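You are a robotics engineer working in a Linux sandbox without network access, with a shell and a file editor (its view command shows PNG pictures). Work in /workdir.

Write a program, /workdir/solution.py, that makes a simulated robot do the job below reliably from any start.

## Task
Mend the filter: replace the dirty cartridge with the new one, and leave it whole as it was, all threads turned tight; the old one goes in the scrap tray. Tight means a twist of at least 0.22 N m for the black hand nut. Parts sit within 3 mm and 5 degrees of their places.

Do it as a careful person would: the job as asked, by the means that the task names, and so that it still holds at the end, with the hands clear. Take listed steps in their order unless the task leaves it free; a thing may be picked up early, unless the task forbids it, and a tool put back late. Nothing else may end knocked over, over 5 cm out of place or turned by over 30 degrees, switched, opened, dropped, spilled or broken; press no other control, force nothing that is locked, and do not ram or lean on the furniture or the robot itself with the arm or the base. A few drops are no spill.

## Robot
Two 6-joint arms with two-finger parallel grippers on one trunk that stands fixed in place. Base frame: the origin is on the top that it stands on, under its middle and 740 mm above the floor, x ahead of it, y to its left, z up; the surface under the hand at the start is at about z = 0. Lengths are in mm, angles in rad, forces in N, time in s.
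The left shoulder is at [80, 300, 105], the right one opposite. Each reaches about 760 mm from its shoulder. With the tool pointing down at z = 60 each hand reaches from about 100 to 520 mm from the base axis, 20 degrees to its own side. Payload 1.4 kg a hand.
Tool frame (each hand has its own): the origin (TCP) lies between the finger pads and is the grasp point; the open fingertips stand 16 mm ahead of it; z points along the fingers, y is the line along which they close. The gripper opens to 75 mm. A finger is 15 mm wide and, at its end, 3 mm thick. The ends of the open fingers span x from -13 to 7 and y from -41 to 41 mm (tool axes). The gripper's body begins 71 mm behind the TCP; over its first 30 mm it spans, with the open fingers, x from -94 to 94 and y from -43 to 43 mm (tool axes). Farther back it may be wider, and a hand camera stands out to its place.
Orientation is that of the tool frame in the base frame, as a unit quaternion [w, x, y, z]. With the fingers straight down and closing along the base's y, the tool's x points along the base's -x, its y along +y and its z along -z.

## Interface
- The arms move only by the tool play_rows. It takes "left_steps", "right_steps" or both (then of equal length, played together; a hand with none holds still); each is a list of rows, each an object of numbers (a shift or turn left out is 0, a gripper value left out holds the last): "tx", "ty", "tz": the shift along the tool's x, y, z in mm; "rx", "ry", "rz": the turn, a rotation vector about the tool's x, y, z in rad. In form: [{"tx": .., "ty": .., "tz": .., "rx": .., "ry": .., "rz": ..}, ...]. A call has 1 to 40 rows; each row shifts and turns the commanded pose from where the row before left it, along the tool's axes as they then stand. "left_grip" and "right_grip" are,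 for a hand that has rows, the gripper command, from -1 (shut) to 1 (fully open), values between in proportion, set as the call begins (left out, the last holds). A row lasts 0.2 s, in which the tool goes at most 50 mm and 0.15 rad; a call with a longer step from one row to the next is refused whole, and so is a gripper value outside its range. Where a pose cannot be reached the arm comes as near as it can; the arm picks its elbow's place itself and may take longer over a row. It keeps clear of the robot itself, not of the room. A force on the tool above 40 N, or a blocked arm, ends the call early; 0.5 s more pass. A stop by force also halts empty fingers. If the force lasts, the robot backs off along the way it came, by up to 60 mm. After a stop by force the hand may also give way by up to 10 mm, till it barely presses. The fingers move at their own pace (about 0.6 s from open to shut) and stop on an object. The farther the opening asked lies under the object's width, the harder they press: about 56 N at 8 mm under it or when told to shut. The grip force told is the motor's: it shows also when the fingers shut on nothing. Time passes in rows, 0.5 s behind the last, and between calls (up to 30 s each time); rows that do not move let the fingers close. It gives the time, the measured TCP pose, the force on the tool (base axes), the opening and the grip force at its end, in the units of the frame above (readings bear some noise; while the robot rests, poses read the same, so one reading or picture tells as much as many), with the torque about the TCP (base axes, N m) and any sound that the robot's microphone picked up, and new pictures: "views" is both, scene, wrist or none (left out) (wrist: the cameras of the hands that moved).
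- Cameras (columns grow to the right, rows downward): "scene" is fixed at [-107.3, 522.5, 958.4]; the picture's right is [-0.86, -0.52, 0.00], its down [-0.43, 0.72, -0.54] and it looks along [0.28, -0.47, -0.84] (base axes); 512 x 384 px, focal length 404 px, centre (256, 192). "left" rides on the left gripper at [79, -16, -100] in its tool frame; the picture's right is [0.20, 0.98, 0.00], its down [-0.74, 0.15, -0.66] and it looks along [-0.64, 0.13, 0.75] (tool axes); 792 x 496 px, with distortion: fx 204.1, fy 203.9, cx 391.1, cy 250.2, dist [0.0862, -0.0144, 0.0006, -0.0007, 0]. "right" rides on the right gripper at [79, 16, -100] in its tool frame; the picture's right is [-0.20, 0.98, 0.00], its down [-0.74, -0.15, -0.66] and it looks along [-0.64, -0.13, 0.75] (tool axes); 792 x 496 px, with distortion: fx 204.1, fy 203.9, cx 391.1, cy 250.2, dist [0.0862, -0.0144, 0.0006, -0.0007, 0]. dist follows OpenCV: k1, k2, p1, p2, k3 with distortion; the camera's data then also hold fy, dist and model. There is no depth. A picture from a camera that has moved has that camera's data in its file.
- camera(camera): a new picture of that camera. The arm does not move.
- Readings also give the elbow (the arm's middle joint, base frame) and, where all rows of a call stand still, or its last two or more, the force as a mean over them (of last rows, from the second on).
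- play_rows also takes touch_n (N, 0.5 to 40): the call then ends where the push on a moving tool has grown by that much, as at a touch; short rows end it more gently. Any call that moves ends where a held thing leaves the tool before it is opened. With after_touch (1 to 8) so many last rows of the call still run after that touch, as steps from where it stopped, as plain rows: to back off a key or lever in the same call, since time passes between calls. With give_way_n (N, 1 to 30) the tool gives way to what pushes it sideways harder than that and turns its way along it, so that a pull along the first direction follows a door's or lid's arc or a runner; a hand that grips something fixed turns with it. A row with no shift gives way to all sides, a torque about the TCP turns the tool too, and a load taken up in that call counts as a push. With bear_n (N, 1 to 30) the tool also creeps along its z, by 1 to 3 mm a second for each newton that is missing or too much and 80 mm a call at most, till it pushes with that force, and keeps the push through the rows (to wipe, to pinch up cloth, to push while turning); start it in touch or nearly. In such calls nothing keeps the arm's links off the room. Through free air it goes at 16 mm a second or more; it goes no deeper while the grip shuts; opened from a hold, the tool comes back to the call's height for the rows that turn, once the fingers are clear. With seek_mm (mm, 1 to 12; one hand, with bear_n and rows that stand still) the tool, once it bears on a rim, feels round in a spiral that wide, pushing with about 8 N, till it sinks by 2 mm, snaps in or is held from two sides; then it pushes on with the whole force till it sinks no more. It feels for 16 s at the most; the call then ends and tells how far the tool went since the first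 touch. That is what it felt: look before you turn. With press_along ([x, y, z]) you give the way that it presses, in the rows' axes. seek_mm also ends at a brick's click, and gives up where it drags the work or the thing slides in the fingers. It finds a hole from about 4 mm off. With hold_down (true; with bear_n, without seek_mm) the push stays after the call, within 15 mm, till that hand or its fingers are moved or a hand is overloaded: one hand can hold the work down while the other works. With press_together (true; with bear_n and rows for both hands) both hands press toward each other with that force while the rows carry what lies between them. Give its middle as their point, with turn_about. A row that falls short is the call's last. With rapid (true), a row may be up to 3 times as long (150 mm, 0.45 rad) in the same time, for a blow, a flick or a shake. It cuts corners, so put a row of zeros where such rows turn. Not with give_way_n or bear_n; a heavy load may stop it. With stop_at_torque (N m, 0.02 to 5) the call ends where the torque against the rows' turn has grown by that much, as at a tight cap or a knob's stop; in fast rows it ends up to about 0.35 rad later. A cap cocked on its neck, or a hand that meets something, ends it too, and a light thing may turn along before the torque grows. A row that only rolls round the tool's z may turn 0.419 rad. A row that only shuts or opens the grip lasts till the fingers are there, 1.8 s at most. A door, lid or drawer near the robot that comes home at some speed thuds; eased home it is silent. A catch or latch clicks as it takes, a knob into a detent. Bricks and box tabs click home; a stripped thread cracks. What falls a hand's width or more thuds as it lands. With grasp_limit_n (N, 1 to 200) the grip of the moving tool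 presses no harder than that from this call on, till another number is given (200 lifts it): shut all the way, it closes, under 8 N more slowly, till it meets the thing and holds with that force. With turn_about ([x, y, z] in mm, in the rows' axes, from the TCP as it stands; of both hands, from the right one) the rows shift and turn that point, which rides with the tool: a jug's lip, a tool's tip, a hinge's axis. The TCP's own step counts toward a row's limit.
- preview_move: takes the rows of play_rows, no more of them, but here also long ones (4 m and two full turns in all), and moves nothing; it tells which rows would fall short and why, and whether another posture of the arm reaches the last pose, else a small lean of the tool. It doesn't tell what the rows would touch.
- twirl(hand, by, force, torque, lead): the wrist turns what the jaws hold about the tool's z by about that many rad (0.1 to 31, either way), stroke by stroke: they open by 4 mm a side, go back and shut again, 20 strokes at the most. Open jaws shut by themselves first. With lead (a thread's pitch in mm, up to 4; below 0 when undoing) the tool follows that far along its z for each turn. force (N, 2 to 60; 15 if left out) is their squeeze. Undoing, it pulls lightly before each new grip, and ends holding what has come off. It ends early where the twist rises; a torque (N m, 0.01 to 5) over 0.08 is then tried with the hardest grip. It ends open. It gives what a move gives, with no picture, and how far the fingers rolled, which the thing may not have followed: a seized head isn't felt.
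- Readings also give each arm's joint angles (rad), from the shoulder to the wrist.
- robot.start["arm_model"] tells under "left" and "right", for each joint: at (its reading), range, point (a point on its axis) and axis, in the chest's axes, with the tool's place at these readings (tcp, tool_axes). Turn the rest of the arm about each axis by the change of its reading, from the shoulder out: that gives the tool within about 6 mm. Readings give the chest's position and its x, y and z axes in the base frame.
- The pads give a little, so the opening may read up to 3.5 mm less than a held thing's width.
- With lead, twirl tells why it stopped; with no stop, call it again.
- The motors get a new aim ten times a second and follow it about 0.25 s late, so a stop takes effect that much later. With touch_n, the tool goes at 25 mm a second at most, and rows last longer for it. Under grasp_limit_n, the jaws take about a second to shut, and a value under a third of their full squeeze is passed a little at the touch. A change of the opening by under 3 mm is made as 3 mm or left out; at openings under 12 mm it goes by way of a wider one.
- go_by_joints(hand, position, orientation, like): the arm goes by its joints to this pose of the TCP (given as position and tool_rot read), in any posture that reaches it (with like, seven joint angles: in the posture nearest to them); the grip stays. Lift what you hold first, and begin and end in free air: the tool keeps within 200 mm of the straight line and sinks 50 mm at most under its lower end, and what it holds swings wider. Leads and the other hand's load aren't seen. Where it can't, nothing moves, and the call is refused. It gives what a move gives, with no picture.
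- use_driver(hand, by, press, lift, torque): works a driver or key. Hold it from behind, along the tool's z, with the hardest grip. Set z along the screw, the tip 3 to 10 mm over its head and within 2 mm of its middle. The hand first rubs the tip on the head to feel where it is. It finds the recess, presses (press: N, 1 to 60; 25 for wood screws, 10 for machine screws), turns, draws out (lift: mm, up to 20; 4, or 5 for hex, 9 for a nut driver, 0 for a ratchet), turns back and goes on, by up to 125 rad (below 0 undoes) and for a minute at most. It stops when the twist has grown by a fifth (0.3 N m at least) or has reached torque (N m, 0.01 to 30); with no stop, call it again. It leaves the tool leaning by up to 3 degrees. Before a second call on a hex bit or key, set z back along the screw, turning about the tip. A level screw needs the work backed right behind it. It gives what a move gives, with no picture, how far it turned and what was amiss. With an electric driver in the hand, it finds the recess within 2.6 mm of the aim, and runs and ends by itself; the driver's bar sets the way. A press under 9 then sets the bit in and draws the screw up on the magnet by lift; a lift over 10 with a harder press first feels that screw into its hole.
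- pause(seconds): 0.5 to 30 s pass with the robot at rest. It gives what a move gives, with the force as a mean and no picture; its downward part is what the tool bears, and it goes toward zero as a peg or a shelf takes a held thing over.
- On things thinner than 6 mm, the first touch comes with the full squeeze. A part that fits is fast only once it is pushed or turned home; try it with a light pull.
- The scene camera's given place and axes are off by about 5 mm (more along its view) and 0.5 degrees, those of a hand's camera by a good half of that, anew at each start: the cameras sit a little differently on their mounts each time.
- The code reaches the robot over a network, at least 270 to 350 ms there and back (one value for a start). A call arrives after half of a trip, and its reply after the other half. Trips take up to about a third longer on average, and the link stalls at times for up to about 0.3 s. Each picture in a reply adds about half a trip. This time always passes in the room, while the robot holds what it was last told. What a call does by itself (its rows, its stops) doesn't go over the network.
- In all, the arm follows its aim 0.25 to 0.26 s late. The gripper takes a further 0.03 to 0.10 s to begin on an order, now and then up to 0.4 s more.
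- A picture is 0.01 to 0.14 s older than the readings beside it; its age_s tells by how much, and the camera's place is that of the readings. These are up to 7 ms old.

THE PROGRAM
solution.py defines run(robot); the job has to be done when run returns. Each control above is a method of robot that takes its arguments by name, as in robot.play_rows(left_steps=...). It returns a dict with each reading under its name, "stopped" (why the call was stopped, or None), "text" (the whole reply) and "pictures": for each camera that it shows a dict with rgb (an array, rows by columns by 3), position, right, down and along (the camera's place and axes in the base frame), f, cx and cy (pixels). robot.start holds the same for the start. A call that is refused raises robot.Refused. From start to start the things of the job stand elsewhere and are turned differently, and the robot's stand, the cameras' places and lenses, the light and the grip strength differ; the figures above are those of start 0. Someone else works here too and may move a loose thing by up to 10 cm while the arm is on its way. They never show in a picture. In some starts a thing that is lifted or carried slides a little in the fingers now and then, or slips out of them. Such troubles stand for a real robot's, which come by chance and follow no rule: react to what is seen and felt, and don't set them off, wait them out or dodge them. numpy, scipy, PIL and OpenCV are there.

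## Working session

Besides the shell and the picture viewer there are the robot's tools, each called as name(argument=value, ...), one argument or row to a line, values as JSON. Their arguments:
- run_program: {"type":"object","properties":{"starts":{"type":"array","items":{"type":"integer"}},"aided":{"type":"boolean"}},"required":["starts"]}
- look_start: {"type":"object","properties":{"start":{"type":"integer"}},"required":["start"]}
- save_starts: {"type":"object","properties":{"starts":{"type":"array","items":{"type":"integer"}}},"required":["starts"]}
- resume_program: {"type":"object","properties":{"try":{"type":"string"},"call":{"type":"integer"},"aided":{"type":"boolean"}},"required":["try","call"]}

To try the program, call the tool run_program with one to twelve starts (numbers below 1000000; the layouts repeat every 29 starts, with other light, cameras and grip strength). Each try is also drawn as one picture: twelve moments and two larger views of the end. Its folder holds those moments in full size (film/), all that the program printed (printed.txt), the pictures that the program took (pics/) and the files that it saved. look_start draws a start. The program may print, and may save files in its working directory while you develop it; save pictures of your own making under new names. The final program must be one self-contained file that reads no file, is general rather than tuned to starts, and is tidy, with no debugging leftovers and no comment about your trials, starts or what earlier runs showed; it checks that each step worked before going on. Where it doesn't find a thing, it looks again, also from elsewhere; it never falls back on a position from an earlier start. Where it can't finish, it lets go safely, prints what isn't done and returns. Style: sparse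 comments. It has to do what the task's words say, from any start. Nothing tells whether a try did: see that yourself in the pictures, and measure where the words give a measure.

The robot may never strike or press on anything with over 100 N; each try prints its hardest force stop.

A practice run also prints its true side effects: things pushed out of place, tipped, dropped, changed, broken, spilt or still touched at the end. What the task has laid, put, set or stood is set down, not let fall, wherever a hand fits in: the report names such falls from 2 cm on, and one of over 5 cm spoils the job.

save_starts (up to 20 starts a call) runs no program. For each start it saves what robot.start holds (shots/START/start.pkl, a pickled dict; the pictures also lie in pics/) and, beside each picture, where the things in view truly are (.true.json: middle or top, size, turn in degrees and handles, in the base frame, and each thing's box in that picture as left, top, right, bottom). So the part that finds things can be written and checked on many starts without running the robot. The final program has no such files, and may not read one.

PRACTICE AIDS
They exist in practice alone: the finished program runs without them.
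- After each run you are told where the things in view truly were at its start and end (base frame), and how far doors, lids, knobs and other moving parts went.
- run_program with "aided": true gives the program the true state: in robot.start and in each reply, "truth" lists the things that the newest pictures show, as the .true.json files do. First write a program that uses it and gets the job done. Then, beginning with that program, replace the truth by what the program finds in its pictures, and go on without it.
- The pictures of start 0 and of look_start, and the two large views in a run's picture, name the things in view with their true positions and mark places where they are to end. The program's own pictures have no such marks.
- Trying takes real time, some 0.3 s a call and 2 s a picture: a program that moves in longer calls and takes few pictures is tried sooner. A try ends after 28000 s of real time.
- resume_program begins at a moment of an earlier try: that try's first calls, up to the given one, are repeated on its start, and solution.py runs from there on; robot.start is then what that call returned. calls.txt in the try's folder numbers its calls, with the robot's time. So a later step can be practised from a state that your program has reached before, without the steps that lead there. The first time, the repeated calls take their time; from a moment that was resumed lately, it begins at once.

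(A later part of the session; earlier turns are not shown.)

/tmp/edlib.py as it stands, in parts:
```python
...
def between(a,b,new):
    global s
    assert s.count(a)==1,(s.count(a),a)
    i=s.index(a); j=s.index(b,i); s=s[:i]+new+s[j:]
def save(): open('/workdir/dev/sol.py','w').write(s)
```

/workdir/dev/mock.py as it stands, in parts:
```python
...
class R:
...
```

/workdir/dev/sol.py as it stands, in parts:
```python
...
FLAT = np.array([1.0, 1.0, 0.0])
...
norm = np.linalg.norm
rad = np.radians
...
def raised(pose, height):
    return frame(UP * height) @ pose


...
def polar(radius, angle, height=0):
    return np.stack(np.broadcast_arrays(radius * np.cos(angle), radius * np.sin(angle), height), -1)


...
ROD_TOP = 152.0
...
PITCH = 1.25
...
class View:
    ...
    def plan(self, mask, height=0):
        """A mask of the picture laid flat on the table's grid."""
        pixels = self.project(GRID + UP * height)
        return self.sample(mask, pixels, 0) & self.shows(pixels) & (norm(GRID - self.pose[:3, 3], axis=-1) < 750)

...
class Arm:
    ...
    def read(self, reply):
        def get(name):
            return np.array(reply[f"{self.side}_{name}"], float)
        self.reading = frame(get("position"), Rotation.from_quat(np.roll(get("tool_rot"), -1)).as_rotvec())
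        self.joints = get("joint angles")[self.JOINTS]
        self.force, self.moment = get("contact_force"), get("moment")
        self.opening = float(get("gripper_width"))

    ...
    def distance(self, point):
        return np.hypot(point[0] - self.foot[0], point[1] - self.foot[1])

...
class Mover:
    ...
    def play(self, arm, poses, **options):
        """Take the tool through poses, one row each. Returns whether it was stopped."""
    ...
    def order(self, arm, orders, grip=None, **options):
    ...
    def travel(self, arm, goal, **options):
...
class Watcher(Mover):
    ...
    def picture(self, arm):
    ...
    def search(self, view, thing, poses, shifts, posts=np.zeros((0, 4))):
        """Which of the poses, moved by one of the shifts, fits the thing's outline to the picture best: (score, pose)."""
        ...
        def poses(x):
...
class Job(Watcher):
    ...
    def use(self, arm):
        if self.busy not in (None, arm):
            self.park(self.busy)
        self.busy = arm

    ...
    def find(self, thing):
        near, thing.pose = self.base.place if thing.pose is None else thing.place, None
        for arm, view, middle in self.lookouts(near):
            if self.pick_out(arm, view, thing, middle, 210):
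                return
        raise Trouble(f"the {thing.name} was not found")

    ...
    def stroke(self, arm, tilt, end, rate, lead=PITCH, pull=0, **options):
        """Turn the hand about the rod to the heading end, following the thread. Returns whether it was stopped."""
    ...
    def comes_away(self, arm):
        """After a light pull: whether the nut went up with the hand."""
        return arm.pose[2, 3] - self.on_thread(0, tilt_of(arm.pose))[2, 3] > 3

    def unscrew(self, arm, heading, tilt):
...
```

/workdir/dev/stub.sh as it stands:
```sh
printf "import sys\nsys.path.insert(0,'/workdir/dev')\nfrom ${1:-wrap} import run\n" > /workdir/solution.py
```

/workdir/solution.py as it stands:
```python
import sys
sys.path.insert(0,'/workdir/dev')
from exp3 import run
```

```bash
cd /workdir; grep -v see runs/027_start316/log.txt | sed -n '/^take nut/,$p' | cut -c1-230 | head -90
```

```text
take nut pitch 0 True right [185. -10. 144.] tilt 26.0 turn 0.0 merit 39 spout 61
32 t96 r 32 {'grip': 1.0} p [181.7 -13.3 204.5] h-0.00 F [-0.4 -1.7 -1.9] M [0.   0.01 0.01] w 75.0 0.1 
34 t100 r 8 {'touch_n': 10} p [185.1 -13.7 165.7] h0.00 F [0.1 3.6 1.3] M [-0.04  0.01 -0.01] w 75.0 0.0 
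35 t101 r 2  p [184.5 -14.  164.5] h0.00 F [-0.3  1.6  1.4] M [-0.05  0.05 -0.01] w 75.0 0.0 
37 t104 r 2  p [183.1 -12.1 165.3] h0.00 F [-0.3 -1.1 -0.7] M [0.01 0.01 0.02] w 75.0 0.1 
38 t105 r 2  p [183.  -12.4 165.4] h0.00 F [ 1.2  1.1 -0.2] M [0.03 0.02 0.01] w 75.0 0.1 
39 t106 r 2  p [182.5 -13.8 165. ] h0.00 F [1.4 2.6 0.7] M [0.   0.03 0.03] w 75.0 0.0 
40 t108 r 2 {'grip': 0.25} p [182.6 -13.8 164.9] h-0.00 F [1.3 0.  0.5] M [-0.02 -0.02  0.  ] w 47.0 0.1 
41 t110 r 8  p [181.   -8.9 165.1] h-1.01 F [ 0.5 -2.4 -1.4] M [0.   0.06 0.06] w 47.0 0.0 
42 r 2  p [181.1  -9.9 165.1] h-1.01 F [0.7 0.8 0.5] M [ 0.03 -0.03 -0.02] w 47.0  B ([193.0, 30.0, 76.0], -84.0, 0) N ([179.0, -8.0, 153.0], -84.0, 0)
43 r 2 {'grasp_limit_n': 45, 'grip': -1.0} p [180.3 -10.2 164. ] h-1.01 F [ 0.1 -1.5  0.1] M [-0.14 -0.03 -0.03] w 34.7  B ([193.0, 30.0, 76.0], -84.0, 0) N ([179.0, -8.0, 153.0], -84.0, 0)
44 r 20  p [184.7 -11.6 164. ] h1.01 F [ -3.9  -0.1 -11.8] M [ 0.16  0.02 -0.01] w 34.7  B ([193.0, 30.0, 76.0], -84.0, 0) N ([180.0, -9.0, 153.0], 30.0, 0)
45 r 2 {'grip': 0.25} p [185.4 -12.1 167.7] h1.01 F [ 0.   2.1 -1.8] M [0.07 0.01 0.06] w 46.8  B ([192.0, 30.0, 76.0], -84.0, 0) N ([179.0, -9.0, 153.0], 30.0, 0)
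46 r 16  p [177.6 -10.8 164. ] h-1.02 F [ 0.1 -4.5 -1.8] M [0.03 0.05 0.04] w 46.8  B ([192.0, 30.0, 76.0], -84.0, 0) N ([179.0, -9.0, 153.0], 30.0, 0)
47 r 2  p [179.9 -10.4 165.3] h-1.02 F [-0.7 -2.1 -2. ] M [0.06 0.01 0.  ] w 46.8  B ([192.0, 30.0, 76.0], -84.0, 0) N ([179.0, -9.0, 153.0], 30.0, 0)
48 r 2 {'grasp_limit_n': 30, 'grip': -1.0} p [180.3 -11.1 165.4] h-1.02 F [-1.8 -1.3 -0.2] M [ 0.01 -0.06 -0.01] w 34.7  B ([192.0, 30.0, 76.0], -84.0, 0) N ([179.0, -9.0, 153.0], 30.0, 0)
49 r 20  p [184.7 -12.1 165.2] h1.00 F [ -4.5  -1.7 -11.8] M [ 0.09 -0.02 -0.01] w 34.4  B ([192.0, 30.0, 76.0], -83.0, 0) N ([180.0, -9.0, 153.0], 144.0, 0)
50 r 2 {'grip': 0.25} p [184.2 -12.2 164.7] h1.00 F [0.6 1.1 0.2] M [-0.01  0.06  0.04] w 46.5  B ([192.0, 30.0, 76.0], -83.0, 0) N ([179.0, -9.0, 153.0], 144.0, 0)
51 r 16  p [180.9  -9.6 164.6] h-1.01 F [ 0.9 -0.6 -0.6] M [0.   0.04 0.06] w 46.5  B ([192.0, 30.0, 76.0], -83.0, 0) N ([179.0, -9.0, 153.0], 144.0, 0)
52 r 2 {'grasp_limit_n': 30, 'grip': -1.0} p [181.  -11.  164.6] h-1.01 F [0.1 2.6 2.4] M [-0.18  0.13 -0.03] w 34.2  B ([192.0, 30.0, 76.0], -83.0, 0) N ([179.0, -9.0, 153.0], 144.0, 0)
53 r 20  p [183.2 -15.  165.4] h1.00 F [ -4.   -1.  -14.1] M [0.12 0.04 0.04] w 34.2  B ([187.0, 27.0, 76.0], -78.0, 1) N ([179.0, -13.0, 154.0], -101.0, 1)
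54 r 2 {'grip': 0.25} p [183.1 -14.5 165.7] h1.00 F [-1.6 -2.2 -2.4] M [ 0.    0.02 -0.02] w 47.0  B ([186.0, 27.0, 76.0], -78.0, 0) N ([177.0, -13.0, 154.0], -102.0, 0)
55 r 16  p [180.9 -12.1 166. ] h-1.01 F [-0.6 -3.4 -2.2] M [0.02 0.08 0.01] w 47.0  B ([186.0, 27.0, 76.0], -78.0, 0) N ([177.0, -13.0, 154.0], -102.0, 0)
56 r 2  p [179.4 -10.5 166.1] h-1.01 F [-0.1 -2.7 -2.7] M [ 0.05 -0.01  0.04] w 47.0  B ([186.0, 27.0, 76.0], -78.0, 0) N ([177.0, -13.0, 154.0], -102.0, 0)
57 r 2 {'grasp_limit_n': 30, 'grip': -1.0} p [180.  -14.1 165.9] h-1.01 F [-0.3 -1.5 -0.2] M [ 0.34  0.02 -0.03] w 34.2  B ([186.0, 27.0, 76.0], -78.0, 0) N ([177.0, -13.0, 154.0], -101.0, 0)
58 r 20  p [182.7 -13.4 166.1] h0.99 F [ -4.4  -1.2 -10.9] M [ 0.1   0.01 -0.01] w 34.2  B ([187.0, 27.0, 76.0], -78.0, 1) N ([179.0, -13.0, 155.0], 14.0, 1)
59 r 2 {'grip': 0.25} p [182.6 -13.7 166.5] h1.00 F [-1.5 -1.1 -1.1] M [ 0.01  0.02 -0.02] w 47.3  B ([186.0, 27.0, 76.0], -78.0, 0) N ([177.0, -13.0, 154.0], 15.0, 0)
60 r 16  p [180.5  -9.8 166.4] h-1.02 F [ 0.2 -2.8 -2. ] M [0.02 0.01 0.02] w 47.3  B ([186.0, 27.0, 76.0], -78.0, 0) N ([177.0, -13.0, 154.0], 15.0, 0)
search filter [(0.89, [180.0, -15.0], 0, 0)]
nut level 145.5906427951266 145.68771487547863
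62 r 1  p [177.2 -14.8 166.2] h-1.02 F [1.  3.2 2.8] M [ 0.03 -0.06 -0.02] w 47.3  B ([186.0, 27.0, 76.0], -78.0, 0) N ([177.0, -13.0, 154.0], 15.0, 0)
63 r 2  p [175.2 -15.8 166. ] h-1.03 F [1.8 2.9 0.4] M [-0.02 -0.01  0.  ] w 47.3  B ([186.0, 27.0, 76.0], -78.0, 0) N ([177.0, -13.0, 154.0], 15.0, 0)
64 r 2 {'grasp_limit_n': 30, 'grip': -1.0} p [174.8 -15.8 165.7] h-1.03 F [2.5 4.  1.9] M [-0.35  0.08  0.02] w 34.7  B ([186.0, 27.0, 76.0], -78.0, 0) N ([177.0, -13.0, 154.0], 15.0, 0)
65 r 20  p [181.6 -17.8 165.5] h1.00 F [-2.3 -2.1 -9. ] M [ 0.    0.12 -0.04] w 34.7  B ([186.0, 27.0, 76.0], -78.0, 0) N ([177.0, -13.0, 154.0], 130.0, 0)
66 r 2 {'grip': 0.25} p [182.2 -17.4 168. ] h1.00 F [-0.8  0.3 -2.5] M [ 0.04 -0.06  0.  ] w 46.8  B ([186.0, 27.0, 76.0], -78.0, 0) N ([177.0, -13.0, 154.0], 129.0, 0)
67 r 16  p [174.4 -16.1 165.7] h-1.02 F [ 0.3 -2.3 -2.1] M [-0.01  0.01  0.02] w 46.8  B ([186.0, 27.0, 76.0], -78.0, 0) N ([177.0, -13.0, 154.0], 129.0, 0)
68 r 2  p [175.1 -15.6 166.6] h-1.02 F [-0.2 -2.4 -2.3] M [0.05 0.05 0.  ] w 46.8  B ([186.0, 27.0, 76.0], -78.0, 0) N ([177.0, -13.0, 154.0], 129.0, 0)
69 r 2 {'grasp_limit_n': 30, 'grip': -1.0} p [176.2 -16.2 166.6] h-1.02 F [1.1 2.4 1.6] M [-0.08 -0.01 -0.03] w 35.0  B ([186.0, 27.0, 76.0], -78.0, 0) N ([177.0, -13.0, 154.0], 129.0, 0)
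70 r 20  p [182.5 -17.8 166.8] h1.00 F [ -3.6   0.  -10.1] M [ 0.06 -0.07 -0.04] w 35.0  B ([186.0, 27.0, 76.0], -78.0, 0) N ([177.0, -13.0, 155.0], -117.0, 0)
71 r 2 {'grip': 0.25} p [182.2 -17.4 166.6] h1.00 F [-1.7 -0.5 -0.6] M [ 0.02  0.01 -0.01] w 47.0  B ([186.0, 26.0, 76.0], -78.0, 0) N ([177.0, -13.0, 155.0], -117.0, 0)
72 r 16  p [176.7 -15.4 167.5] h-1.02 F [ 0.4 -0.3 -0.8] M [-0.03  0.    0.02] w 47.0  B ([186.0, 26.0, 76.0], -78.0, 0) N ([177.0, -13.0, 155.0], -117.0, 0)
73 r 2 {'grasp_limit_n': 30, 'grip': -1.0} p [176.8 -15.6 167.5] h-1.02 F [1.  1.7 0.7] M [-0.09  0.08  0.02] w 35.0  B ([186.0, 26.0, 76.0], -78.0, 0) N ([177.0, -13.0, 155.0], -117.0, 0)
74 r 20  p [181.5 -16.8 167.3] h1.00 F [ -4.3  -0.8 -10.4] M [ 0.13 -0.12 -0.03] w 34.7  B ([186.0, 27.0, 76.0], -78.0, 0) N ([177.0, -13.0, 155.0], -2.0, 0)
75 r 2 {'grip': 0.25} p [182.5 -18.2 170.9] h1.00 F [1.5 1.6 1.2] M [0.03 0.   0.03] w 46.8  B ([186.0, 26.0, 76.0], -78.0, 0) N ([177.0, -14.0, 155.0], -2.0, 0)
76 r 16  p [175.3 -16.2 166.1] h-1.02 F [-0.6 -2.6 -3.5] M [ 0.03 -0.01  0.04] w 46.8  B ([186.0, 26.0, 76.0], -78.0, 0) N ([177.0, -14.0, 155.0], -2.0, 0)
77 r 2 {'grasp_limit_n': 30, 'grip': -1.0} p [175.4 -15.7 166.4] h-1.02 F [1.1 1.9 2. ] M [-0.01  0.07  0.05] w 34.4  B ([186.0, 26.0, 76.0], -78.0, 0) N ([177.0, -14.0, 155.0], -2.0, 0)
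78 r 20  p [180.9 -20.3 167. ] h1.00 F [-0.2  4.4 -9.4] M [-0.01 -0.08  0.04] w 34.2  B ([183.0, 24.0, 76.0], -75.0, 0) N ([176.0, -16.0, 156.0], 110.0, 0)
79 r 2 {'grip': 0.25} p [181.1 -20.2 166.4] h1.00 F [-1.8 -1.2 -1.7] M [ 0.03  0.   -0.03] w 47.3  B ([183.0, 24.0, 76.0], -75.0, 0) N ([176.0, -16.0, 156.0], 110.0, 0)
80 r 16  p [176.1 -15.4 168. ] h-1.02 F [-0.3 -3.3 -2.8] M [0.04 0.06 0.06] w 47.3  B ([183.0, 24.0, 76.0], -75.0, 0) N ([176.0, -16.0, 156.0], 110.0, 0)
81 r 2 {'grasp_limit_n': 30, 'grip': -1.0} p [176.1 -17.6 167.5] h-1.02 F [-0.3 -4.7  0.1] M [0.35 0.   0.07] w 34.2  B ([183.0, 24.0, 76.0], -75.0, 0) N ([176.0, -16.0, 156.0], 111.0, 0)
82 r 20  p [181.5 -18.3 167.9] h1.00 F [-5.1 -1.2 -8.5] M [ 0.19 -0.05 -0.07] w 34.2  B ([184.0, 25.0, 76.0], -75.0, 1) N ([177.0, -16.0, 156.0], -134.0, 1)
83 r 2 {'grip': 0.25} p [180.9 -18.3 167.7] h1.00 F [-1.1 -0.6 -1. ] M [ 0.02 -0.02  0.  ] w 47.0  B ([183.0, 24.0, 76.0], -75.0, 0) N ([176.0, -16.0, 156.0], -134.0, 0)
84 r 16  p [175.  -16.8 168. ] h-1.01 F [-0.5 -1.2 -1.7] M [0.01 0.05 0.  ] w 47.0  B ([183.0, 24.0, 76.0], -75.0, 0) N ([176.0, -16.0, 156.0], -134.0, 0)
nut level 147.62689985586263 147.9324647030481
86 r 2  p [175.3 -17.6 167.9] h-1.02 F [ 0.5 -0.4 -1.2] M [0.03 0.01 0.02] w 47.0  B ([183.0, 24.0, 76.0], -75.0, 0) N ([176.0, -16.0, 156.0], -134.0, 0)
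87 r 2 {'grasp_limit_n': 30, 'grip': -1.0} p [175.8 -18.8 168.1] h-1.02 F [-0.6 -0.2  0.4] M [ 0.02 -0.06 -0.02] w 34.7  B ([183.0, 24.0, 76.0], -75.0, 0) N ([176.0, -16.0, 156.0], -134.0, 0)
88 r 20  p [180.2 -22.8 168.8] h1.00 F [ -3.7   0.1 -12.4] M [ 0.09 -0.05  0.  ] w 34.7  B ([179.0, 22.0, 76.0], -71.0, 0) N ([175.0, -19.0, 157.0], -18.0, 0)
89 r 2 {'grip': 0.25} p [180.1 -22.3 173.2] h0.99 F [-0.4 -0.3 -2.2] M [0.   0.   0.02] w 46.5  B ([179.0, 22.0, 76.0], -71.0, 0) N ([175.0, -19.0, 156.0], -20.0, 0)
90 r 16  p [174.7 -18.4 170.5] h-1.02 F [-0.2 -1.4 -1.2] M [0.04 0.06 0.08] w 46.5  B ([179.0, 22.0, 76.0], -71.0, 0) N ([175.0, -19.0, 156.0], -20.0, 0)
91 r 2  p [172.9 -19.2 169. ] h-1.03 F [-0.5 -0.8 -0.4] M [0.01 0.05 0.03] w 46.5  B ([179.0, 22.0, 76.0], -71.0, 0) N ([175.0, -19.0, 156.0], -20.0, 0)
92 r 2 {'grasp_limit_n': 30, 'grip': -1.0} p [174.7 -21.6 169.2] h-1.02 F [0.8 1.6 3.2] M [-0.16  0.   -0.04] w 35.0  B ([179.0, 22.0, 76.0], -71.0, 0) N ([175.0, -19.0, 156.0], -20.0, 0)
93 r 20  p [180.  -22.9 168.8] h1.00 F [-3.8 -1.3 -9.5] M [ 0.2  -0.14 -0.02] w 35.0  B ([179.0, 22.0, 76.0], -71.0, 0) N ([175.0, -19.0, 157.0], 95.0, 0)
94 r 2 {'grip': 0.25} p [179.8 -22.5 169. ] h1.00 F [-2.3 -1.1 -1.2] M [ 0.02 -0.04  0.03] w 47.0  B ([179.0, 22.0, 76.0], -71.0, 0) N ([175.0, -19.0, 157.0], 95.0, 0)
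95 r 16  p [176.1 -18.  168.2] h-1.01 F [-0.5 -3.8 -1.9] M [ 0.02 -0.01  0.01] w 47.0  B ([179.0, 22.0, 76.0], -71.0, 0) N ([175.0, -19.0, 157.0], 95.0, 0)
96 r 2  p [175.  -17.7 169.1] h-1.02 F [ 1.5 -3.5 -1.7] M [-0.01  0.05  0.01] w 47.0  B ([179.0, 22.0, 76.0], -71.0, 0) N ([175.0, -19.0, 157.0], 95.0, 0)
97 r 2 {'grasp_limit_n': 30, 'grip': -1.0} p [174.9 -20.9 168.7] h-1.02 F [1.5 3.3 3.2] M [-0.23  0.04  0.02] w 35.0  B ([179.0, 22.0, 76.0], -71.0, 0) N ([175.0, -19.0, 157.0], 95.0, 0)
98 r 20  p [179.1 -21.8 168.5] h0.99 F [-4.5 -1.5 -8.5] M [ 0.1  -0.13 -0.02] w 35.0  B ([179.0, 22.0, 76.0], -71.0, 0) N ([175.0, -19.0, 157.0], -152.0, 0)
99 r 2 {'grip': 0.25} p [178.7 -21.5 168.4] h0.99 F [-1.4 -1.2 -1.8] M [ 0.02 -0.01 -0.02] w 46.8  B ([179.0, 22.0, 76.0], -71.0, 0) N ([175.0, -19.0, 157.0], -152.0, 0)
100 r 16  p [174.4 -19.5 170.2] h-1.02 F [1.4 1.8 1.1] M [0.01 0.03 0.04] w 46.8  B ([179.0, 22.0, 76.0], -71.0, 0) N ([175.0, -19.0, 157.0], -152.0, 0)
101 r 2 {'grasp_limit_n': 30, 'grip': -1.0} p [175.3 -21.2 170.2] h-1.02 F [ 0.  -2.7  0.1] M [ 0.12 -0.05  0.01] w 34.4  B ([179.0, 22.0, 76.0], -71.0, 0) N ([175.0, -19.0, 157.0], -152.0, 0)
102 r 20  p [180.2 -22.2 170.3] h1.00 F [-1.3  3.2 -5.2] M [ 0.05 -0.1  -0.03] w 34.2  B ([179.0, 22.0, 76.0], -71.0, 0) N ([175.0, -19.0, 158.0], -38.0, 0)
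103 r 2 {'grip': 0.25} p [179.8 -21.9 170. ] h1.00 F [-1.1 -1.7 -1.4] M [ 0.   -0.04  0.  ] w 47.3  B ([179.0, 22.0, 76.0], -71.0, 0) N ([175.0, -19.0, 158.0], -37.0, 0)
104 r 16  p [174.  -17.7 169.3] h-1.02 F [ 1.1 -2.6 -1.8] M [0.05 0.03 0.04] w 47.3  B ([179.0, 22.0, 76.0], -71.0, 0) N ([175.0, -19.0, 158.0], -37.0, 0)
105 r 2 {'grasp_limit_n': 30, 'grip': -1.0} p [174.2 -21.2 168.8] h-1.02 F [0.2 1.1 1.3] M [-0.05  0.07 -0.02] w 34.2  B ([179.0, 22.0, 76.0], -71.0, 0) N ([175.0, -19.0, 158.0], -37.0, 0)
106 r 20  p [179.9 -24.2 169.6] h1.00 F [ -4.1  -2.  -11.8] M [ 0.19 -0.08  0.03] w 34.2  B ([178.0, 20.0, 76.0], -69.0, 0) N ([175.0, -21.0, 158.0], 78.0, 0)
107 r 2 {'grip': 0.25} p [181.1 -22.6 174.6] h1.00 F [1.1 0.3 0. ] M [0.02 0.   0.03] w 47.3  B ([177.0, 20.0, 76.0], -69.0, 0) N ([174.0, -21.0, 158.0], 78.0, 0)
108 r 16  p [174.5 -19.6 170.3] h-1.02 F [ 0.1 -2.8 -2.1] M [ 0.01 -0.01 -0.01] w 47.3  B ([177.0, 20.0, 76.0], -69.0, 0) N ([174.0, -21.0, 158.0], 78.0, 0)
search filter [(0.85, [177.0, -24.0], 0, 0)]
nut level 149.76649529007526 149.92843397821952
110 r 2  p [172.8 -22.2 170.1] h-1.02 F [1.3 2.3 1.2] M [0.05 0.03 0.04] w 47.3  B ([177.0, 20.0, 76.0], -69.0, 0) N ([174.0, -21.0, 158.0], 78.0, 0)
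111 r 2 {'grasp_limit_n': 30, 'grip': -1.0} p [172.6 -23.6 169.5] h-1.02 F [ 0.   0.5 -0.2] M [-0.01  0.05  0.02] w 34.4  B ([177.0, 20.0, 76.0], -69.0, 0) N ([174.0, -21.0, 158.0], 78.0, 0)
112 r 20  p [180.2 -26.2 170. ] h1.00 F [-2.2  1.5 -7.6] M [ 0.14 -0.17 -0.03] w 34.4  B ([177.0, 20.0, 76.0], -69.0, 0) N ([174.0, -21.0, 158.0], -166.0, 0)
113 r 2 {'grip': 0.25} p [180.5 -26.4 173.3] h1.01 F [-0.4  0.7 -1.8] M [ 0.01 -0.06 -0.02] w 47.6  B ([177.0, 20.0, 76.0], -69.0, 0) N ([174.0, -21.0, 158.0], -166.0, 0)
114 r 16  p [171.4 -24.2 170. ] h-1.02 F [-0.1 -4.7 -2.6] M [0.03 0.02 0.04] w 47.6  B ([177.0, 20.0, 76.0], -69.0, 0) N ([174.0, -21.0, 158.0], -166.0, 0)
115 r 2 {'grasp_limit_n': 30, 'grip': -1.0} p [172.2 -24.  170.1] h-1.02 F [ 1.   2.7 -0.9] M [-0.09 -0.02  0.01] w 35.0  B ([177.0, 20.0, 76.0], -69.0, 0) N ([174.0, -21.0, 158.0], -166.0, 0)
116 r 20  p [180.2 -26.9 170.3] h1.00 F [ -3.1  -1.4 -13. ] M [ 0.11 -0.1   0.02] w 35.0  B ([177.0, 20.0, 76.0], -69.0, 0) N ([174.0, -21.0, 159.0], -51.0, 0)
117 r 2 {'grip': 0.25} p [180.2 -25.8 173.4] h1.01 F [ 0.4  0.7 -2. ] M [ 0.01 -0.06 -0.03] w 46.8  B ([177.0, 20.0, 76.0], -69.0, 0) N ([174.0, -21.0, 159.0], -51.0, 0)
118 r 16  p [174.6 -24.  171. ] h-1.01 F [-0.5 -3.  -2. ] M [0.05 0.   0.  ] w 46.8  B ([177.0, 20.0, 76.0], -69.0, 0) N ([174.0, -21.0, 159.0], -51.0, 0)
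119 r 2  p [171.5 -23.5 171.9] h-1.02 F [-0.7 -1.2 -1. ] M [0.04 0.04 0.07] w 46.8  B ([177.0, 20.0, 76.0], -69.0, 0) N ([174.0, -21.0, 159.0], -51.0, 0)
120 r 2 {'grasp_limit_n': 30, 'grip': -1.0} p [172.4 -24.3 171.6] h-1.02 F [ 0.7  1.8 -0.1] M [-0.38  0.01 -0.04] w 35.0  B ([177.0, 20.0, 76.0], -69.0, 0) N ([174.0, -21.0, 159.0], -51.0, 0)
```

```bash
cd /workdir; for f in runs/024_*/log.txt runs/027_*/log.txt; do python - "$f" <<'EOF'
import sys,re
L=open(sys.argv[1]).read().split('==== STEP')[1].split('\n')
n=0;last=None;k=0;zs=[]
for l in L:
    if l.startswith('nut level'): last=l.split()[2:]; k=0
    if re.search(r' [lr] 20  p',l):
        n+=1;k+=1; zs.append(float(re.search(r'p \[\s*(\S+)\s+(\S+)\s+([\d.]+)',l).group(3)))
print(sys.argv[1][5:17],'strokes',n,'last look',[round(float(x),1) if x!='None' else x for x in last],'since',k,'z',zs[-6:])
EOF
done; grep -v see runs/027_start322/log.txt | grep ' 20  p' | cut -c1-200
```

```text
024_start205 strokes 19 last look [149.8, 150.2] since 5 z [170.0, 170.0, 170.7, 171.8, 171.8, 175.2]
024_start208 strokes 19 last look [149.9, 150.2] since 5 z [170.5, 169.8, 170.7, 172.1, 171.5, 175.6]
024_start210 strokes 19 last look [149.8, 149.6] since 5 z [170.3, 170.7, 171.5, 171.3, 172.0, 176.1]
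024_start212 strokes 19 last look [149.4, 149.4] since 5 z [170.4, 169.7, 171.1, 172.3, 170.9, 175.1]
024_start214 strokes 19 last look [149.8, 149.7] since 5 z [170.6, 171.1, 170.8, 171.5, 172.1, 176.9]
024_start217 strokes 19 last look [150.0, 149.7] since 5 z [170.0, 170.5, 170.7, 171.2, 171.8, 177.0]
024_start219 strokes 19 last look [148.9, 148.9] since 5 z [169.7, 169.9, 171.4, 171.0, 171.7, 175.7]
024_start221 strokes 19 last look [149.7, 149.6] since 5 z [170.5, 171.8, 171.3, 172.3, 173.4, 176.4]
024_start224 strokes 20 last look [151.5, 151.3] since 1 z [171.2, 171.5, 172.2, 172.1, 172.9, 176.0]
024_start225 strokes 19 last look [149.7, 149.6] since 5 z [170.8, 171.6, 171.3, 171.5, 172.4, 175.6]
024_start226 strokes 19 last look [150.1, 150.0] since 5 z [170.3, 171.3, 171.1, 172.1, 172.4, 176.7]
024_start228 strokes 19 last look [149.4, 149.5] since 5 z [170.8, 171.0, 171.5, 172.1, 172.9, 176.7]
027_start316 strokes 20 last look [151.8, 151.8] since 1 z [170.0, 170.3, 171.5, 170.9, 172.3, 176.4]
027_start320 strokes 20 last look [151.8, 151.8] since 1 z [171.1, 170.7, 172.3, 171.5, 172.5, 177.5]
027_start322 strokes 20 last look [151.7, 151.9] since 1 z [170.7, 170.9, 171.6, 171.4, 172.5, 176.0]
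41 t111 r 20  p [ 216.9 -108.1  164.9] h1.01 F [ -2.1   0.7 -13.9] M [ 0.22 -0.15 -0.02] w 34.8 42.1 
45 r 20  p [ 216.9 -108.3  165.2] h1.01 F [ -3.    0.2 -11.3] M [ 0.12 -0.22  0.01] w 34.8  B ([233.0, -69.0, 76.0], -93.0, 0) N ([214.0, -105.0, 153.0], 136.0, 0)
49 r 20  p [ 217.2 -108.6  165.9] h1.01 F [ -3.1   0.8 -16.7] M [ 0.11 -0.15  0.05] w 34.8  B ([233.0, -69.0, 76.0], -93.0, 0) N ([214.0, -105.0, 154.0], -110.0, 0)
53 r 20  p [ 216.4 -108.6  166.1] h1.01 F [ -2.5   1.1 -18.2] M [ 0.19 -0.17 -0.03] w 34.3  B ([232.0, -69.0, 76.0], -92.0, 0) N ([214.0, -106.0, 154.0], 4.0, 0)
58 r 20  p [ 217.  -109.4  166.6] h1.01 F [ -3.2   0.4 -10.1] M [ 0.26 -0.23 -0.04] w 34.3  B ([232.0, -69.0, 76.0], -92.0, 0) N ([214.0, -106.0, 155.0], 119.0, 0)
62 r 20  p [ 215.3 -109.6  166.6] h1.01 F [ -3.9   1.  -21.3] M [ 0.23 -0.08  0.03] w 34.8  B ([229.0, -70.0, 76.0], -89.0, 0) N ([213.0, -108.0, 155.0], -125.0, 0)
66 r 20  p [ 215.8 -111.7  167.2] h1.02 F [ -3.1   1.8 -20.2] M [ 0.16 -0.1   0.04] w 34.8  B ([228.0, -71.0, 76.0], -88.0, 1) N ([213.0, -109.0, 156.0], -10.0, 1)
70 r 20  p [ 214.  -109.8  168.6] h1.00 F [ -2.4   1.  -13.6] M [ 0.21 -0.11 -0.01] w 34.8  B ([227.0, -71.0, 76.0], -87.0, 0) N ([212.0, -109.0, 156.0], 104.0, 0)
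74 r 20  p [ 214.8 -110.8  168. ] h1.01 F [ -2.9   0.9 -18.3] M [ 0.19 -0.09  0.03] w 34.6  B ([227.0, -71.0, 76.0], -87.0, 1) N ([212.0, -109.0, 156.0], -142.0, 1)
80 r 20  p [ 213.6 -116.4  168.4] h1.02 F [ -1.8   0.  -17.4] M [ 0.17 -0.14  0.03] w 34.3  B ([222.0, -74.0, 76.0], -83.0, 1) N ([211.0, -113.0, 157.0], -27.0, 1)
85 r 20  p [ 212.  -115.   168.8] h1.01 F [ -2.7   0.9 -10.8] M [ 0.22 -0.15 -0.05] w 34.3  B ([221.0, -74.0, 76.0], -82.0, 0) N ([210.0, -113.0, 157.0], 89.0, 0)
90 r 20  p [ 212.6 -115.3  169.3] h1.02 F [ -3.    0.3 -19.8] M [ 0.19 -0.11  0.02] w 34.8  B ([221.0, -74.0, 76.0], -82.0, 1) N ([210.0, -113.0, 158.0], -156.0, 1)
95 r 20  p [ 213.  -115.8  169.7] h1.02 F [ -2.4  -0.1 -12.2] M [ 0.18 -0.11 -0.02] w 34.8  B ([221.0, -74.0, 76.0], -82.0, 1) N ([210.0, -113.0, 158.0], -41.0, 1)
100 r 20  p [ 211.8 -116.2  169.9] h1.02 F [ -2.5   0.7 -20.9] M [ 0.21 -0.13  0.06] w 34.8  B ([220.0, -75.0, 76.0], -81.0, 0) N ([209.0, -114.0, 158.0], 73.0, 0)
106 r 20  p [ 210.1 -121.9  170.7] h1.03 F [ -3.    0.9 -19.2] M [ 0.18 -0.09  0.04] w 34.6  B ([214.0, -78.0, 76.0], -76.0, 0) N ([207.0, -119.0, 159.0], -173.0, 0)
110 r 20  p [ 209.  -121.1  170.9] h1.02 F [ -4.2   0.9 -13.5] M [ 0.08 -0.23  0.04] w 34.3  B ([213.0, -79.0, 76.0], -75.0, 0) N ([207.0, -120.0, 159.0], -57.0, 0)
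114 r 20  p [ 210.5 -120.7  171.6] h1.02 F [ -2.9  -2.4 -11.5] M [ 0.3  -0.21 -0.03] w 34.3  B ([214.0, -79.0, 76.0], -74.0, 1) N ([209.0, -119.0, 160.0], 59.0, 1)
118 r 20  p [ 209.9 -121.1  171.4] h1.01 F [ -2.8  -0.4 -18.4] M [ 0.22 -0.18 -0.03] w 34.8  B ([213.0, -79.0, 76.0], -74.0, 1) N ([208.0, -119.0, 160.0], 173.0, 1)
122 r 20  p [ 209.  -121.2  172.5] h1.01 F [ -3.9  -0.7 -11.6] M [ 0.14 -0.3   0.01] w 34.8  B ([213.0, -79.0, 76.0], -74.0, 0) N ([206.0, -120.0, 160.0], -74.0, 0)
129 r 20  p [ 209.6 -124.9  176. ] h1.03 F [-1.8 -1.1 -2.5] M [ 0.   -0.01 -0.03] w 34.8  B ([212.0, -79.0, 76.0], -74.0, 0) N ([206.0, -120.0, 165.0], 40.0, 1)
```

```bash
cd /workdir; for f in runs/020_*/log.txt runs/024_*/log.txt runs/027_*/log.txt; do python - "$f" <<'EOF'
import sys,re
L=[l for l in open(sys.argv[1]).read().split('==== STEP')[1].split('\n') if ' p [' in l]
F=lambda l:float(re.search(r'F \[([^\]]*)\]',l).group(1).split()[2])
k=[i for i,l in enumerate(L) if re.search(r' [lr] 20  p',l)]
print(sys.argv[1][5:17],'held',[round(F(L[i])) for i in k[-7:-1]],'free',F(L[k[-1]]),'lift20',F(L[k[-1]+1]))
EOF
done; ls runs/020_* | head -20
```

```text
024_start205 held [-10, -8, -10, -16, -9, -9] free -2.4 lift20 -2.8
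024_start208 held [-14, -8, -14, -17, -11, -11] free -2.3 lift20 -3.0
024_start210 held [-9, -12, -13, -11, -12, -10] free -0.9 lift20 -2.7
024_start212 held [-11, -9, -9, -10, -6, -10] free -2.8 lift20 -3.1
024_start214 held [-9, -10, -12, -10, -9, -12] free -1.8 lift20 -1.8
024_start217 held [-13, -12, -8, -14, -12, -16] free -2.8 lift20 -2.3
024_start219 held [-13, -12, -15, -9, -9, -9] free -2.2 lift20 -2.8
024_start221 held [-3, -10, -9, -6, -8, -3] free -2.4 lift20 -2.6
024_start224 held [-6, -12, -10, -3, -8, -10] free -1.2 lift20 -2.4
024_start225 held [-9, -15, -11, -9, -14, -10] free -2.1 lift20 -2.6
024_start226 held [-9, -17, -11, -12, -13, -12] free -2.2 lift20 -3.3
024_start228 held [-10, -11, -10, -14, -14, -11] free -1.7 lift20 -3.0
027_start316 held [-12, -8, -13, -10, -11, -13] free -0.5 lift20 -3.2
027_start320 held [-15, -12, -19, -14, -18, -16] free -1.7 lift20 -3.3
027_start322 held [-21, -19, -14, -12, -18, -12] free -2.5 lift20 -2.3
runs/020_start1:
calls.txt
ck_0.pkl
ck_1.pkl
ck_2.pkl
ck_3.pkl
ck_4.pkl
ck_5.pkl
dbg
film
film.png
log.pk
pics
printed.txt
solution.py

runs/020_start20:
calls.txt
ck_0.pkl
ck_1.pklTraceback (most recent call last):
  File "<stdin>", line 2, in <module>
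FileNotFoundError: [Errno 2] No such file or directory: 'runs/020_*/log.txt'
```

```bash
cd /tmp; cat edlib.py; cat > e1.py <<'EOF'
from edlib import *
R('''    def stroke(self, arm, tilt, end, rate, lead=PITCH, pull=0, **options):
        """Turn the hand about the rod to the heading end, following the thread. Returns whether it was stopped."""
''','''    def stroke(self, arm, tilt, end, rate, lead=PITCH, sink=1.2, **options):
        """Turn the hand about the rod to the heading end, bearing lightly on the thread. Returns whether it was stopped."""
''')
R('''(a - start) * lead / (2 * np.pi)) for a in angles]
        stopped = self.play(arm, poses + [raised(poses[-1], pull)] * (3 if pull else 0), **options)
''','''(a - start) * lead / (2 * np.pi) - sink) for a in angles]
        stopped = self.play(arm, poses, **options)
''')
R('lead=0)','lead=0, sink=0)',3)
between('    def comes_away(self, arm):','    def unscrew(','''    def comes_away(self, arm):
        """Pull on the nut by small steps, so as not to tip the filter, till it rises or plainly holds."""
        start, limit = arm.reading, 7 + 5 * max(0, self.nut.seat - ROD_TOP)
        for pull in range(1, 10):
            self.order(arm, [raised(start, pull)] * 2)
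            rise = arm.reading[2, 3] - start[2, 3]
            if rise > 3.5 or -arm.force[2] > limit:
                break
        return rise > 3.5

''')
R('''heading + 1, 0.12, pull=4.5):''','''heading + 1, 0.12):''')
R('''            if self.comes_away(arm):''','''            if self.nut.seat > ROD_TOP - 1.5 and self.comes_away(arm):''')
between('        posts = [(arm, radius, bearing) for arm in self.arms for radius in (175, 270)','    def find(self, thing):','''        posts = [(arm, arm.post(radius, bearing, 200, rad(20)), arm.foot + polar(ahead, bearing)) for arm in self.arms
                 for radius, ahead in ((175, 195), (270, 290), (270, 480)) for bearing in (-1.1, -0.4, 0.4, 1.1)]
        for arm, post, middle in sorted(posts, key=lambda p: norm(p[2] - near * FLAT) + p[0].distance(p[2])):
            self.use(arm)
            self.travel(arm, post)
            view = self.picture(arm)
            self.bare |= view.plan(view.wood)
            yield arm, view, middle

''')
save()
EOF
python e1.py; cd /workdir; diff dev/sol_027.py dev/sol.py; cat dev/mockf.py; grep -n "seat\|force" dev/mock.py
```

```text
s=open('/workdir/dev/sol.py').read()
def R(a,b,n=1):
    global s
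    assert s.count(a)==n,(s.count(a),a)
    s=s.replace(a,b)
def between(a,b,new):
    global s
    assert s.count(a)==1,(s.count(a),a)
    i=s.index(a); j=s.index(b,i); s=s[:i]+new+s[j:]
def save(): open('/workdir/dev/sol.py','w').write(s)
990,991c990,992
<         posts = [(arm, radius, bearing) for arm in self.arms for radius in (175, 270) for bearing in (-1.1, -0.4, 0.4, 1.1)]
<         for arm, radius, bearing in sorted(posts, key=lambda p: norm(p[0].foot + polar(p[1] + 20, p[2]) - near * FLAT)):
---
>         posts = [(arm, arm.post(radius, bearing, 200, rad(20)), arm.foot + polar(ahead, bearing)) for arm in self.arms
>                  for radius, ahead in ((175, 195), (270, 290), (270, 480)) for bearing in (-1.1, -0.4, 0.4, 1.1)]
>         for arm, post, middle in sorted(posts, key=lambda p: norm(p[2] - near * FLAT) + p[0].distance(p[2])):
993c994
<             self.travel(arm, arm.post(radius, bearing, 200, rad(20)))
---
>             self.travel(arm, post)
996c997
<             yield arm, view, arm.foot + polar(radius + 20, bearing)
---
>             yield arm, view, middle
1272,1273c1273,1274
<     def stroke(self, arm, tilt, end, rate, lead=PITCH, pull=0, **options):
<         """Turn the hand about the rod to the heading end, following the thread. Returns whether it was stopped."""
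---
>     def stroke(self, arm, tilt, end, rate, lead=PITCH, sink=1.2, **options):
>         """Turn the hand about the rod to the heading end, bearing lightly on the thread. Returns whether it was stopped."""
1276,1277c1277,1278
<         poses = [raised(self.on_thread(a, tilt), (a - start) * lead / (2 * np.pi)) for a in angles]
<         stopped = self.play(arm, poses + [raised(poses[-1], pull)] * (3 if pull else 0), **options)
---
>         poses = [raised(self.on_thread(a, tilt), (a - start) * lead / (2 * np.pi) - sink) for a in angles]
>         stopped = self.play(arm, poses, **options)
1284c1285
<         self.stroke(arm, tilt, heading, 0.13, lead=0)
---
>         self.stroke(arm, tilt, heading, 0.13, lead=0, sink=0)
1294,1295c1295,1302
<         """After a light pull: whether the nut went up with the hand."""
<         return arm.pose[2, 3] - self.on_thread(0, tilt_of(arm.pose))[2, 3] > 3
---
>         """Pull on the nut by small steps, so as not to tip the filter, till it rises or plainly holds."""
>         start, limit = arm.reading, 7 + 5 * max(0, self.nut.seat - ROD_TOP)
>         for pull in range(1, 10):
>             self.order(arm, [raised(start, pull)] * 2)
>             rise = arm.reading[2, 3] - start[2, 3]
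>             if rise > 3.5 or -arm.force[2] > limit:
>                 break
>         return rise > 3.5
1300c1307
<             if self.stroke(arm, tilt, heading + 1, 0.12, pull=4.5):
---
>             if self.stroke(arm, tilt, heading + 1, 0.12):
1302c1309
<             if self.comes_away(arm):
---
>             if self.nut.seat > ROD_TOP - 1.5 and self.comes_away(arm):
1348,1349c1355,1356
<         self.stroke(arm, tilt, heading + 0.8, 0.13, lead=0)
<         self.stroke(arm, tilt, heading + 0.5, 0.1, lead=0)
---
>         self.stroke(arm, tilt, heading + 0.8, 0.13, lead=0, sink=0)
>         self.stroke(arm, tilt, heading + 0.5, 0.1, lead=0, sink=0)
"""coverage of fallen poses: python mockf.py seed count"""
from mock import *
import copy
rng=np.random.default_rng(int(sys.argv[1])); cache={}
for i in range(int(sys.argv[2])):
    k=int(rng.integers(29))
    if k not in cache:
        m=build(k)
        with contextlib.redirect_stdout(io.StringIO()): m.survey()
        cache[k]=m
    m=copy.deepcopy(cache[k]); m.steps=Job(m.robot).steps and [(m.nut,m.put_aside,'x')]
    which=rng.choice(['new','housing','nut','nut2','old'],p=[.3,.3,.1,.1,.2]) if len(sys.argv)<4 else sys.argv[3]
    t=getattr(m,which.rstrip('2')); arm=m.arms[0 if which=='old' else 1 if which=='new' else int(m.base.place[1]<0)]
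    m.base.riders={'new':[],'old':[],'housing':[m.new],'nut':[m.new,m.housing]}[which.rstrip('2')]
    if which!='old': m.new.pose=None
    t.pose=None
    while True:
        p=arm.foot+polar(rng.uniform(170,400),rng.uniform(-1.2,1.2)); po=m.posts()
        if (norm(po[:,:2]-p[:2],axis=1)-po[:,2]).min()>t.height/2+25 and (p[0]<360 or abs(p[1])>330): break
    yaw=rng.uniform(-np.pi,np.pi); t.stand(p,yaw); t.pitch=2 if which=='nut2' else 1
    put={'old':m.put_in_tray,'nut':m.screw_on,'nut2':m.screw_on}.get(which,m.put_on_base)
    m.steps=[(t,put,'x')]; m.minroom=9; m.mingap=(99,); m.low=99; f=io.StringIO(); t0=time.time(); ok=True
    with contextlib.redirect_stdout(f):
        try: m.transfer(t,put)
        except Trouble as e: print('GAVE UP',e); ok=False
    L=f.getvalue().split('\n'); sb=[l for l in L if l.startswith('Set')]
    print('OK ' if ok and not sb else 'ok ' if ok else 'BAD',k,which,arm.side[0],'r%.0f b%.1f yaw%.0f'%(arm.distance(p),arm.bearing(p),np.degrees(wrap(yaw-arm.bearing(p)))),'room %.2f gap %d low %d'%(m.minroom,m.mingap[0],m.low),'%.0fs'%(time.time()-t0),'|',' | '.join((l.split('] ')[1].split(' spout')[0] if l[0]=='t' else 'd%.0f '%norm(np.array(l.split('[')[1].split(']')[0].split(),float)-p)+l.split('] ')[1]) for l in [l for l in L if l.startswith(('take','spot'))][:2]),sb[:1] or '',flush=True)
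51:    def comes_away(s,arm): return s.nut.seat>152
```

```bash
cd /workdir; echo 6 > dev/exp3.txt; sh dev/stub.sh exp3; cp dev/sol.py dev/sol_028.py; (cd dev; python mock.py 0 2>&1 | head -3)
```

```text
## 0 calls 310 rows 3173 pics 76 room 0.07 gap 25 take off the nut [ 236. -119.  188.] 20s
    take nut pitch 0 True right [197. -86. 144.] tilt 26.0 turn 0.0 merit 41 spout 62
    spot [ 275. -447.    0.] 325 45 lean 26 turn 0.0
```

run_program(
  starts=[316,322,323],
  aided=true,
)

```text
start 316: the program ran to its end; ended at 1150 s after 434 calls; force stops 0; side effects: none; picture: runs/028_start316/film.png
truly, at the start (base frame, mm): water filter base middle [193.0, 30.0, 76.0], turned -84.0 degrees; cartridge middle [238.0, -153.0, 45.0], turned 117.0 degrees; clear filter housing middle [179.0, -8.0, 87.0], turned -84.0 degrees; black hand nut middle [179.0, -8.0, 153.0], turned -84.0 degrees; scrap top [255.0, 430.0, 4.0], turned -90.0 degrees; scrap tray middle [255.0, 430.0, 15.0], turned -90.0 degrees; leaflet middle [512.0, 75.0, 133.0], turned -71.0 degrees
truly, at the end (base frame, mm): water filter base middle [193.0, 30.0, 76.0], turned -84.0 degrees; clear filter housing middle [179.0, -8.0, 87.0], turned -75.0 degrees; black hand nut middle [180.0, -8.0, 152.0], turned -119.0 degrees; dirty cartridge middle [256.0, 433.0, 49.0], turned 21.0 degrees; scrap top [255.0, 430.0, 4.0], turned -90.0 degrees; scrap tray middle [255.0, 430.0, 15.0], turned -90.0 degrees; leaflet middle [512.0, 75.0, 133.0], turned -71.0 degrees
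The nut is tight at about 0.48 N m
The filter is mended.

start 322: the program ran to its end; ended at 1107 s after 410 calls; force stops 0; side effects: none; picture: runs/028_start322/film.png
truly, at the start (base frame, mm): water filter base middle [233.0, -69.0, 76.0], turned -93.0 degrees; cartridge middle [294.0, -233.0, 45.0], turned 136.0 degrees; clear filter housing middle [214.0, -105.0, 87.0], turned -93.0 degrees; black hand nut middle [214.0, -105.0, 153.0], turned -93.0 degrees; dirty cartridge middle [214.0, -105.0, 75.0], turned -93.0 degrees; scrap top [255.0, 230.0, 4.0], turned -90.0 degrees; leaflet middle [540.0, -188.0, 133.0], turned -80.0 degrees; scrap tray middle [255.0, 230.0, 15.0], turned -90.0 degrees
truly, at the end (base frame, mm): water filter base middle [233.0, -69.0, 76.0], turned -93.0 degrees; cartridge middle [213.0, -104.0, 75.0], turned 173.0 degrees; clear filter housing middle [213.0, -104.0, 87.0], turned -93.0 degrees; black hand nut middle [214.0, -105.0, 152.0], turned -114.0 degrees; dirty cartridge middle [234.0, 236.0, 49.0], turned -15.0 degrees; scrap tray middle [255.0, 230.0, 15.0], turned -90.0 degrees; leaflet middle [540.0, -188.0, 133.0], turned -80.0 degrees
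The nut is tight at about 0.47 N m
The filter is mended.

start 323: the program ran to its end; ended at 1266 s after 470 calls; force stops 0; side effects: none; picture: runs/028_start323/film.png
truly, at the start (base frame, mm): water filter base middle [189.0, 47.0, 76.0], turned -47.0 degrees; cartridge middle [150.0, -221.0, 45.0], turned -99.0 degrees; clear filter housing middle [202.0, 8.0, 87.0], turned -47.0 degrees; black hand nut middle [202.0, 8.0, 153.0], turned -47.0 degrees; scrap top [205.0, 380.0, 4.0], turned -90.0 degrees; scrap tray middle [205.0, 380.0, 15.0], turned -90.0 degrees; leaflet middle [489.0, 56.0, 133.0], turned -107.0 degrees
truly, at the end (base frame, mm): water filter base middle [189.0, 47.0, 76.0], turned -47.0 degrees; cartridge middle [202.0, 9.0, 75.0], turned -46.0 degrees; clear filter housing middle [202.0, 8.0, 87.0], turned 7.0 degrees; black hand nut middle [202.0, 8.0, 152.0], turned 46.0 degrees; scrap tray middle [205.0, 380.0, 15.0], turned -90.0 degrees; leaflet middle [489.0, 56.0, 133.0], turned -107.0 degrees
Setback with the housing: the housing left the fingers
The nut is tight at about 0.42 N m
The filter is mended.
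```

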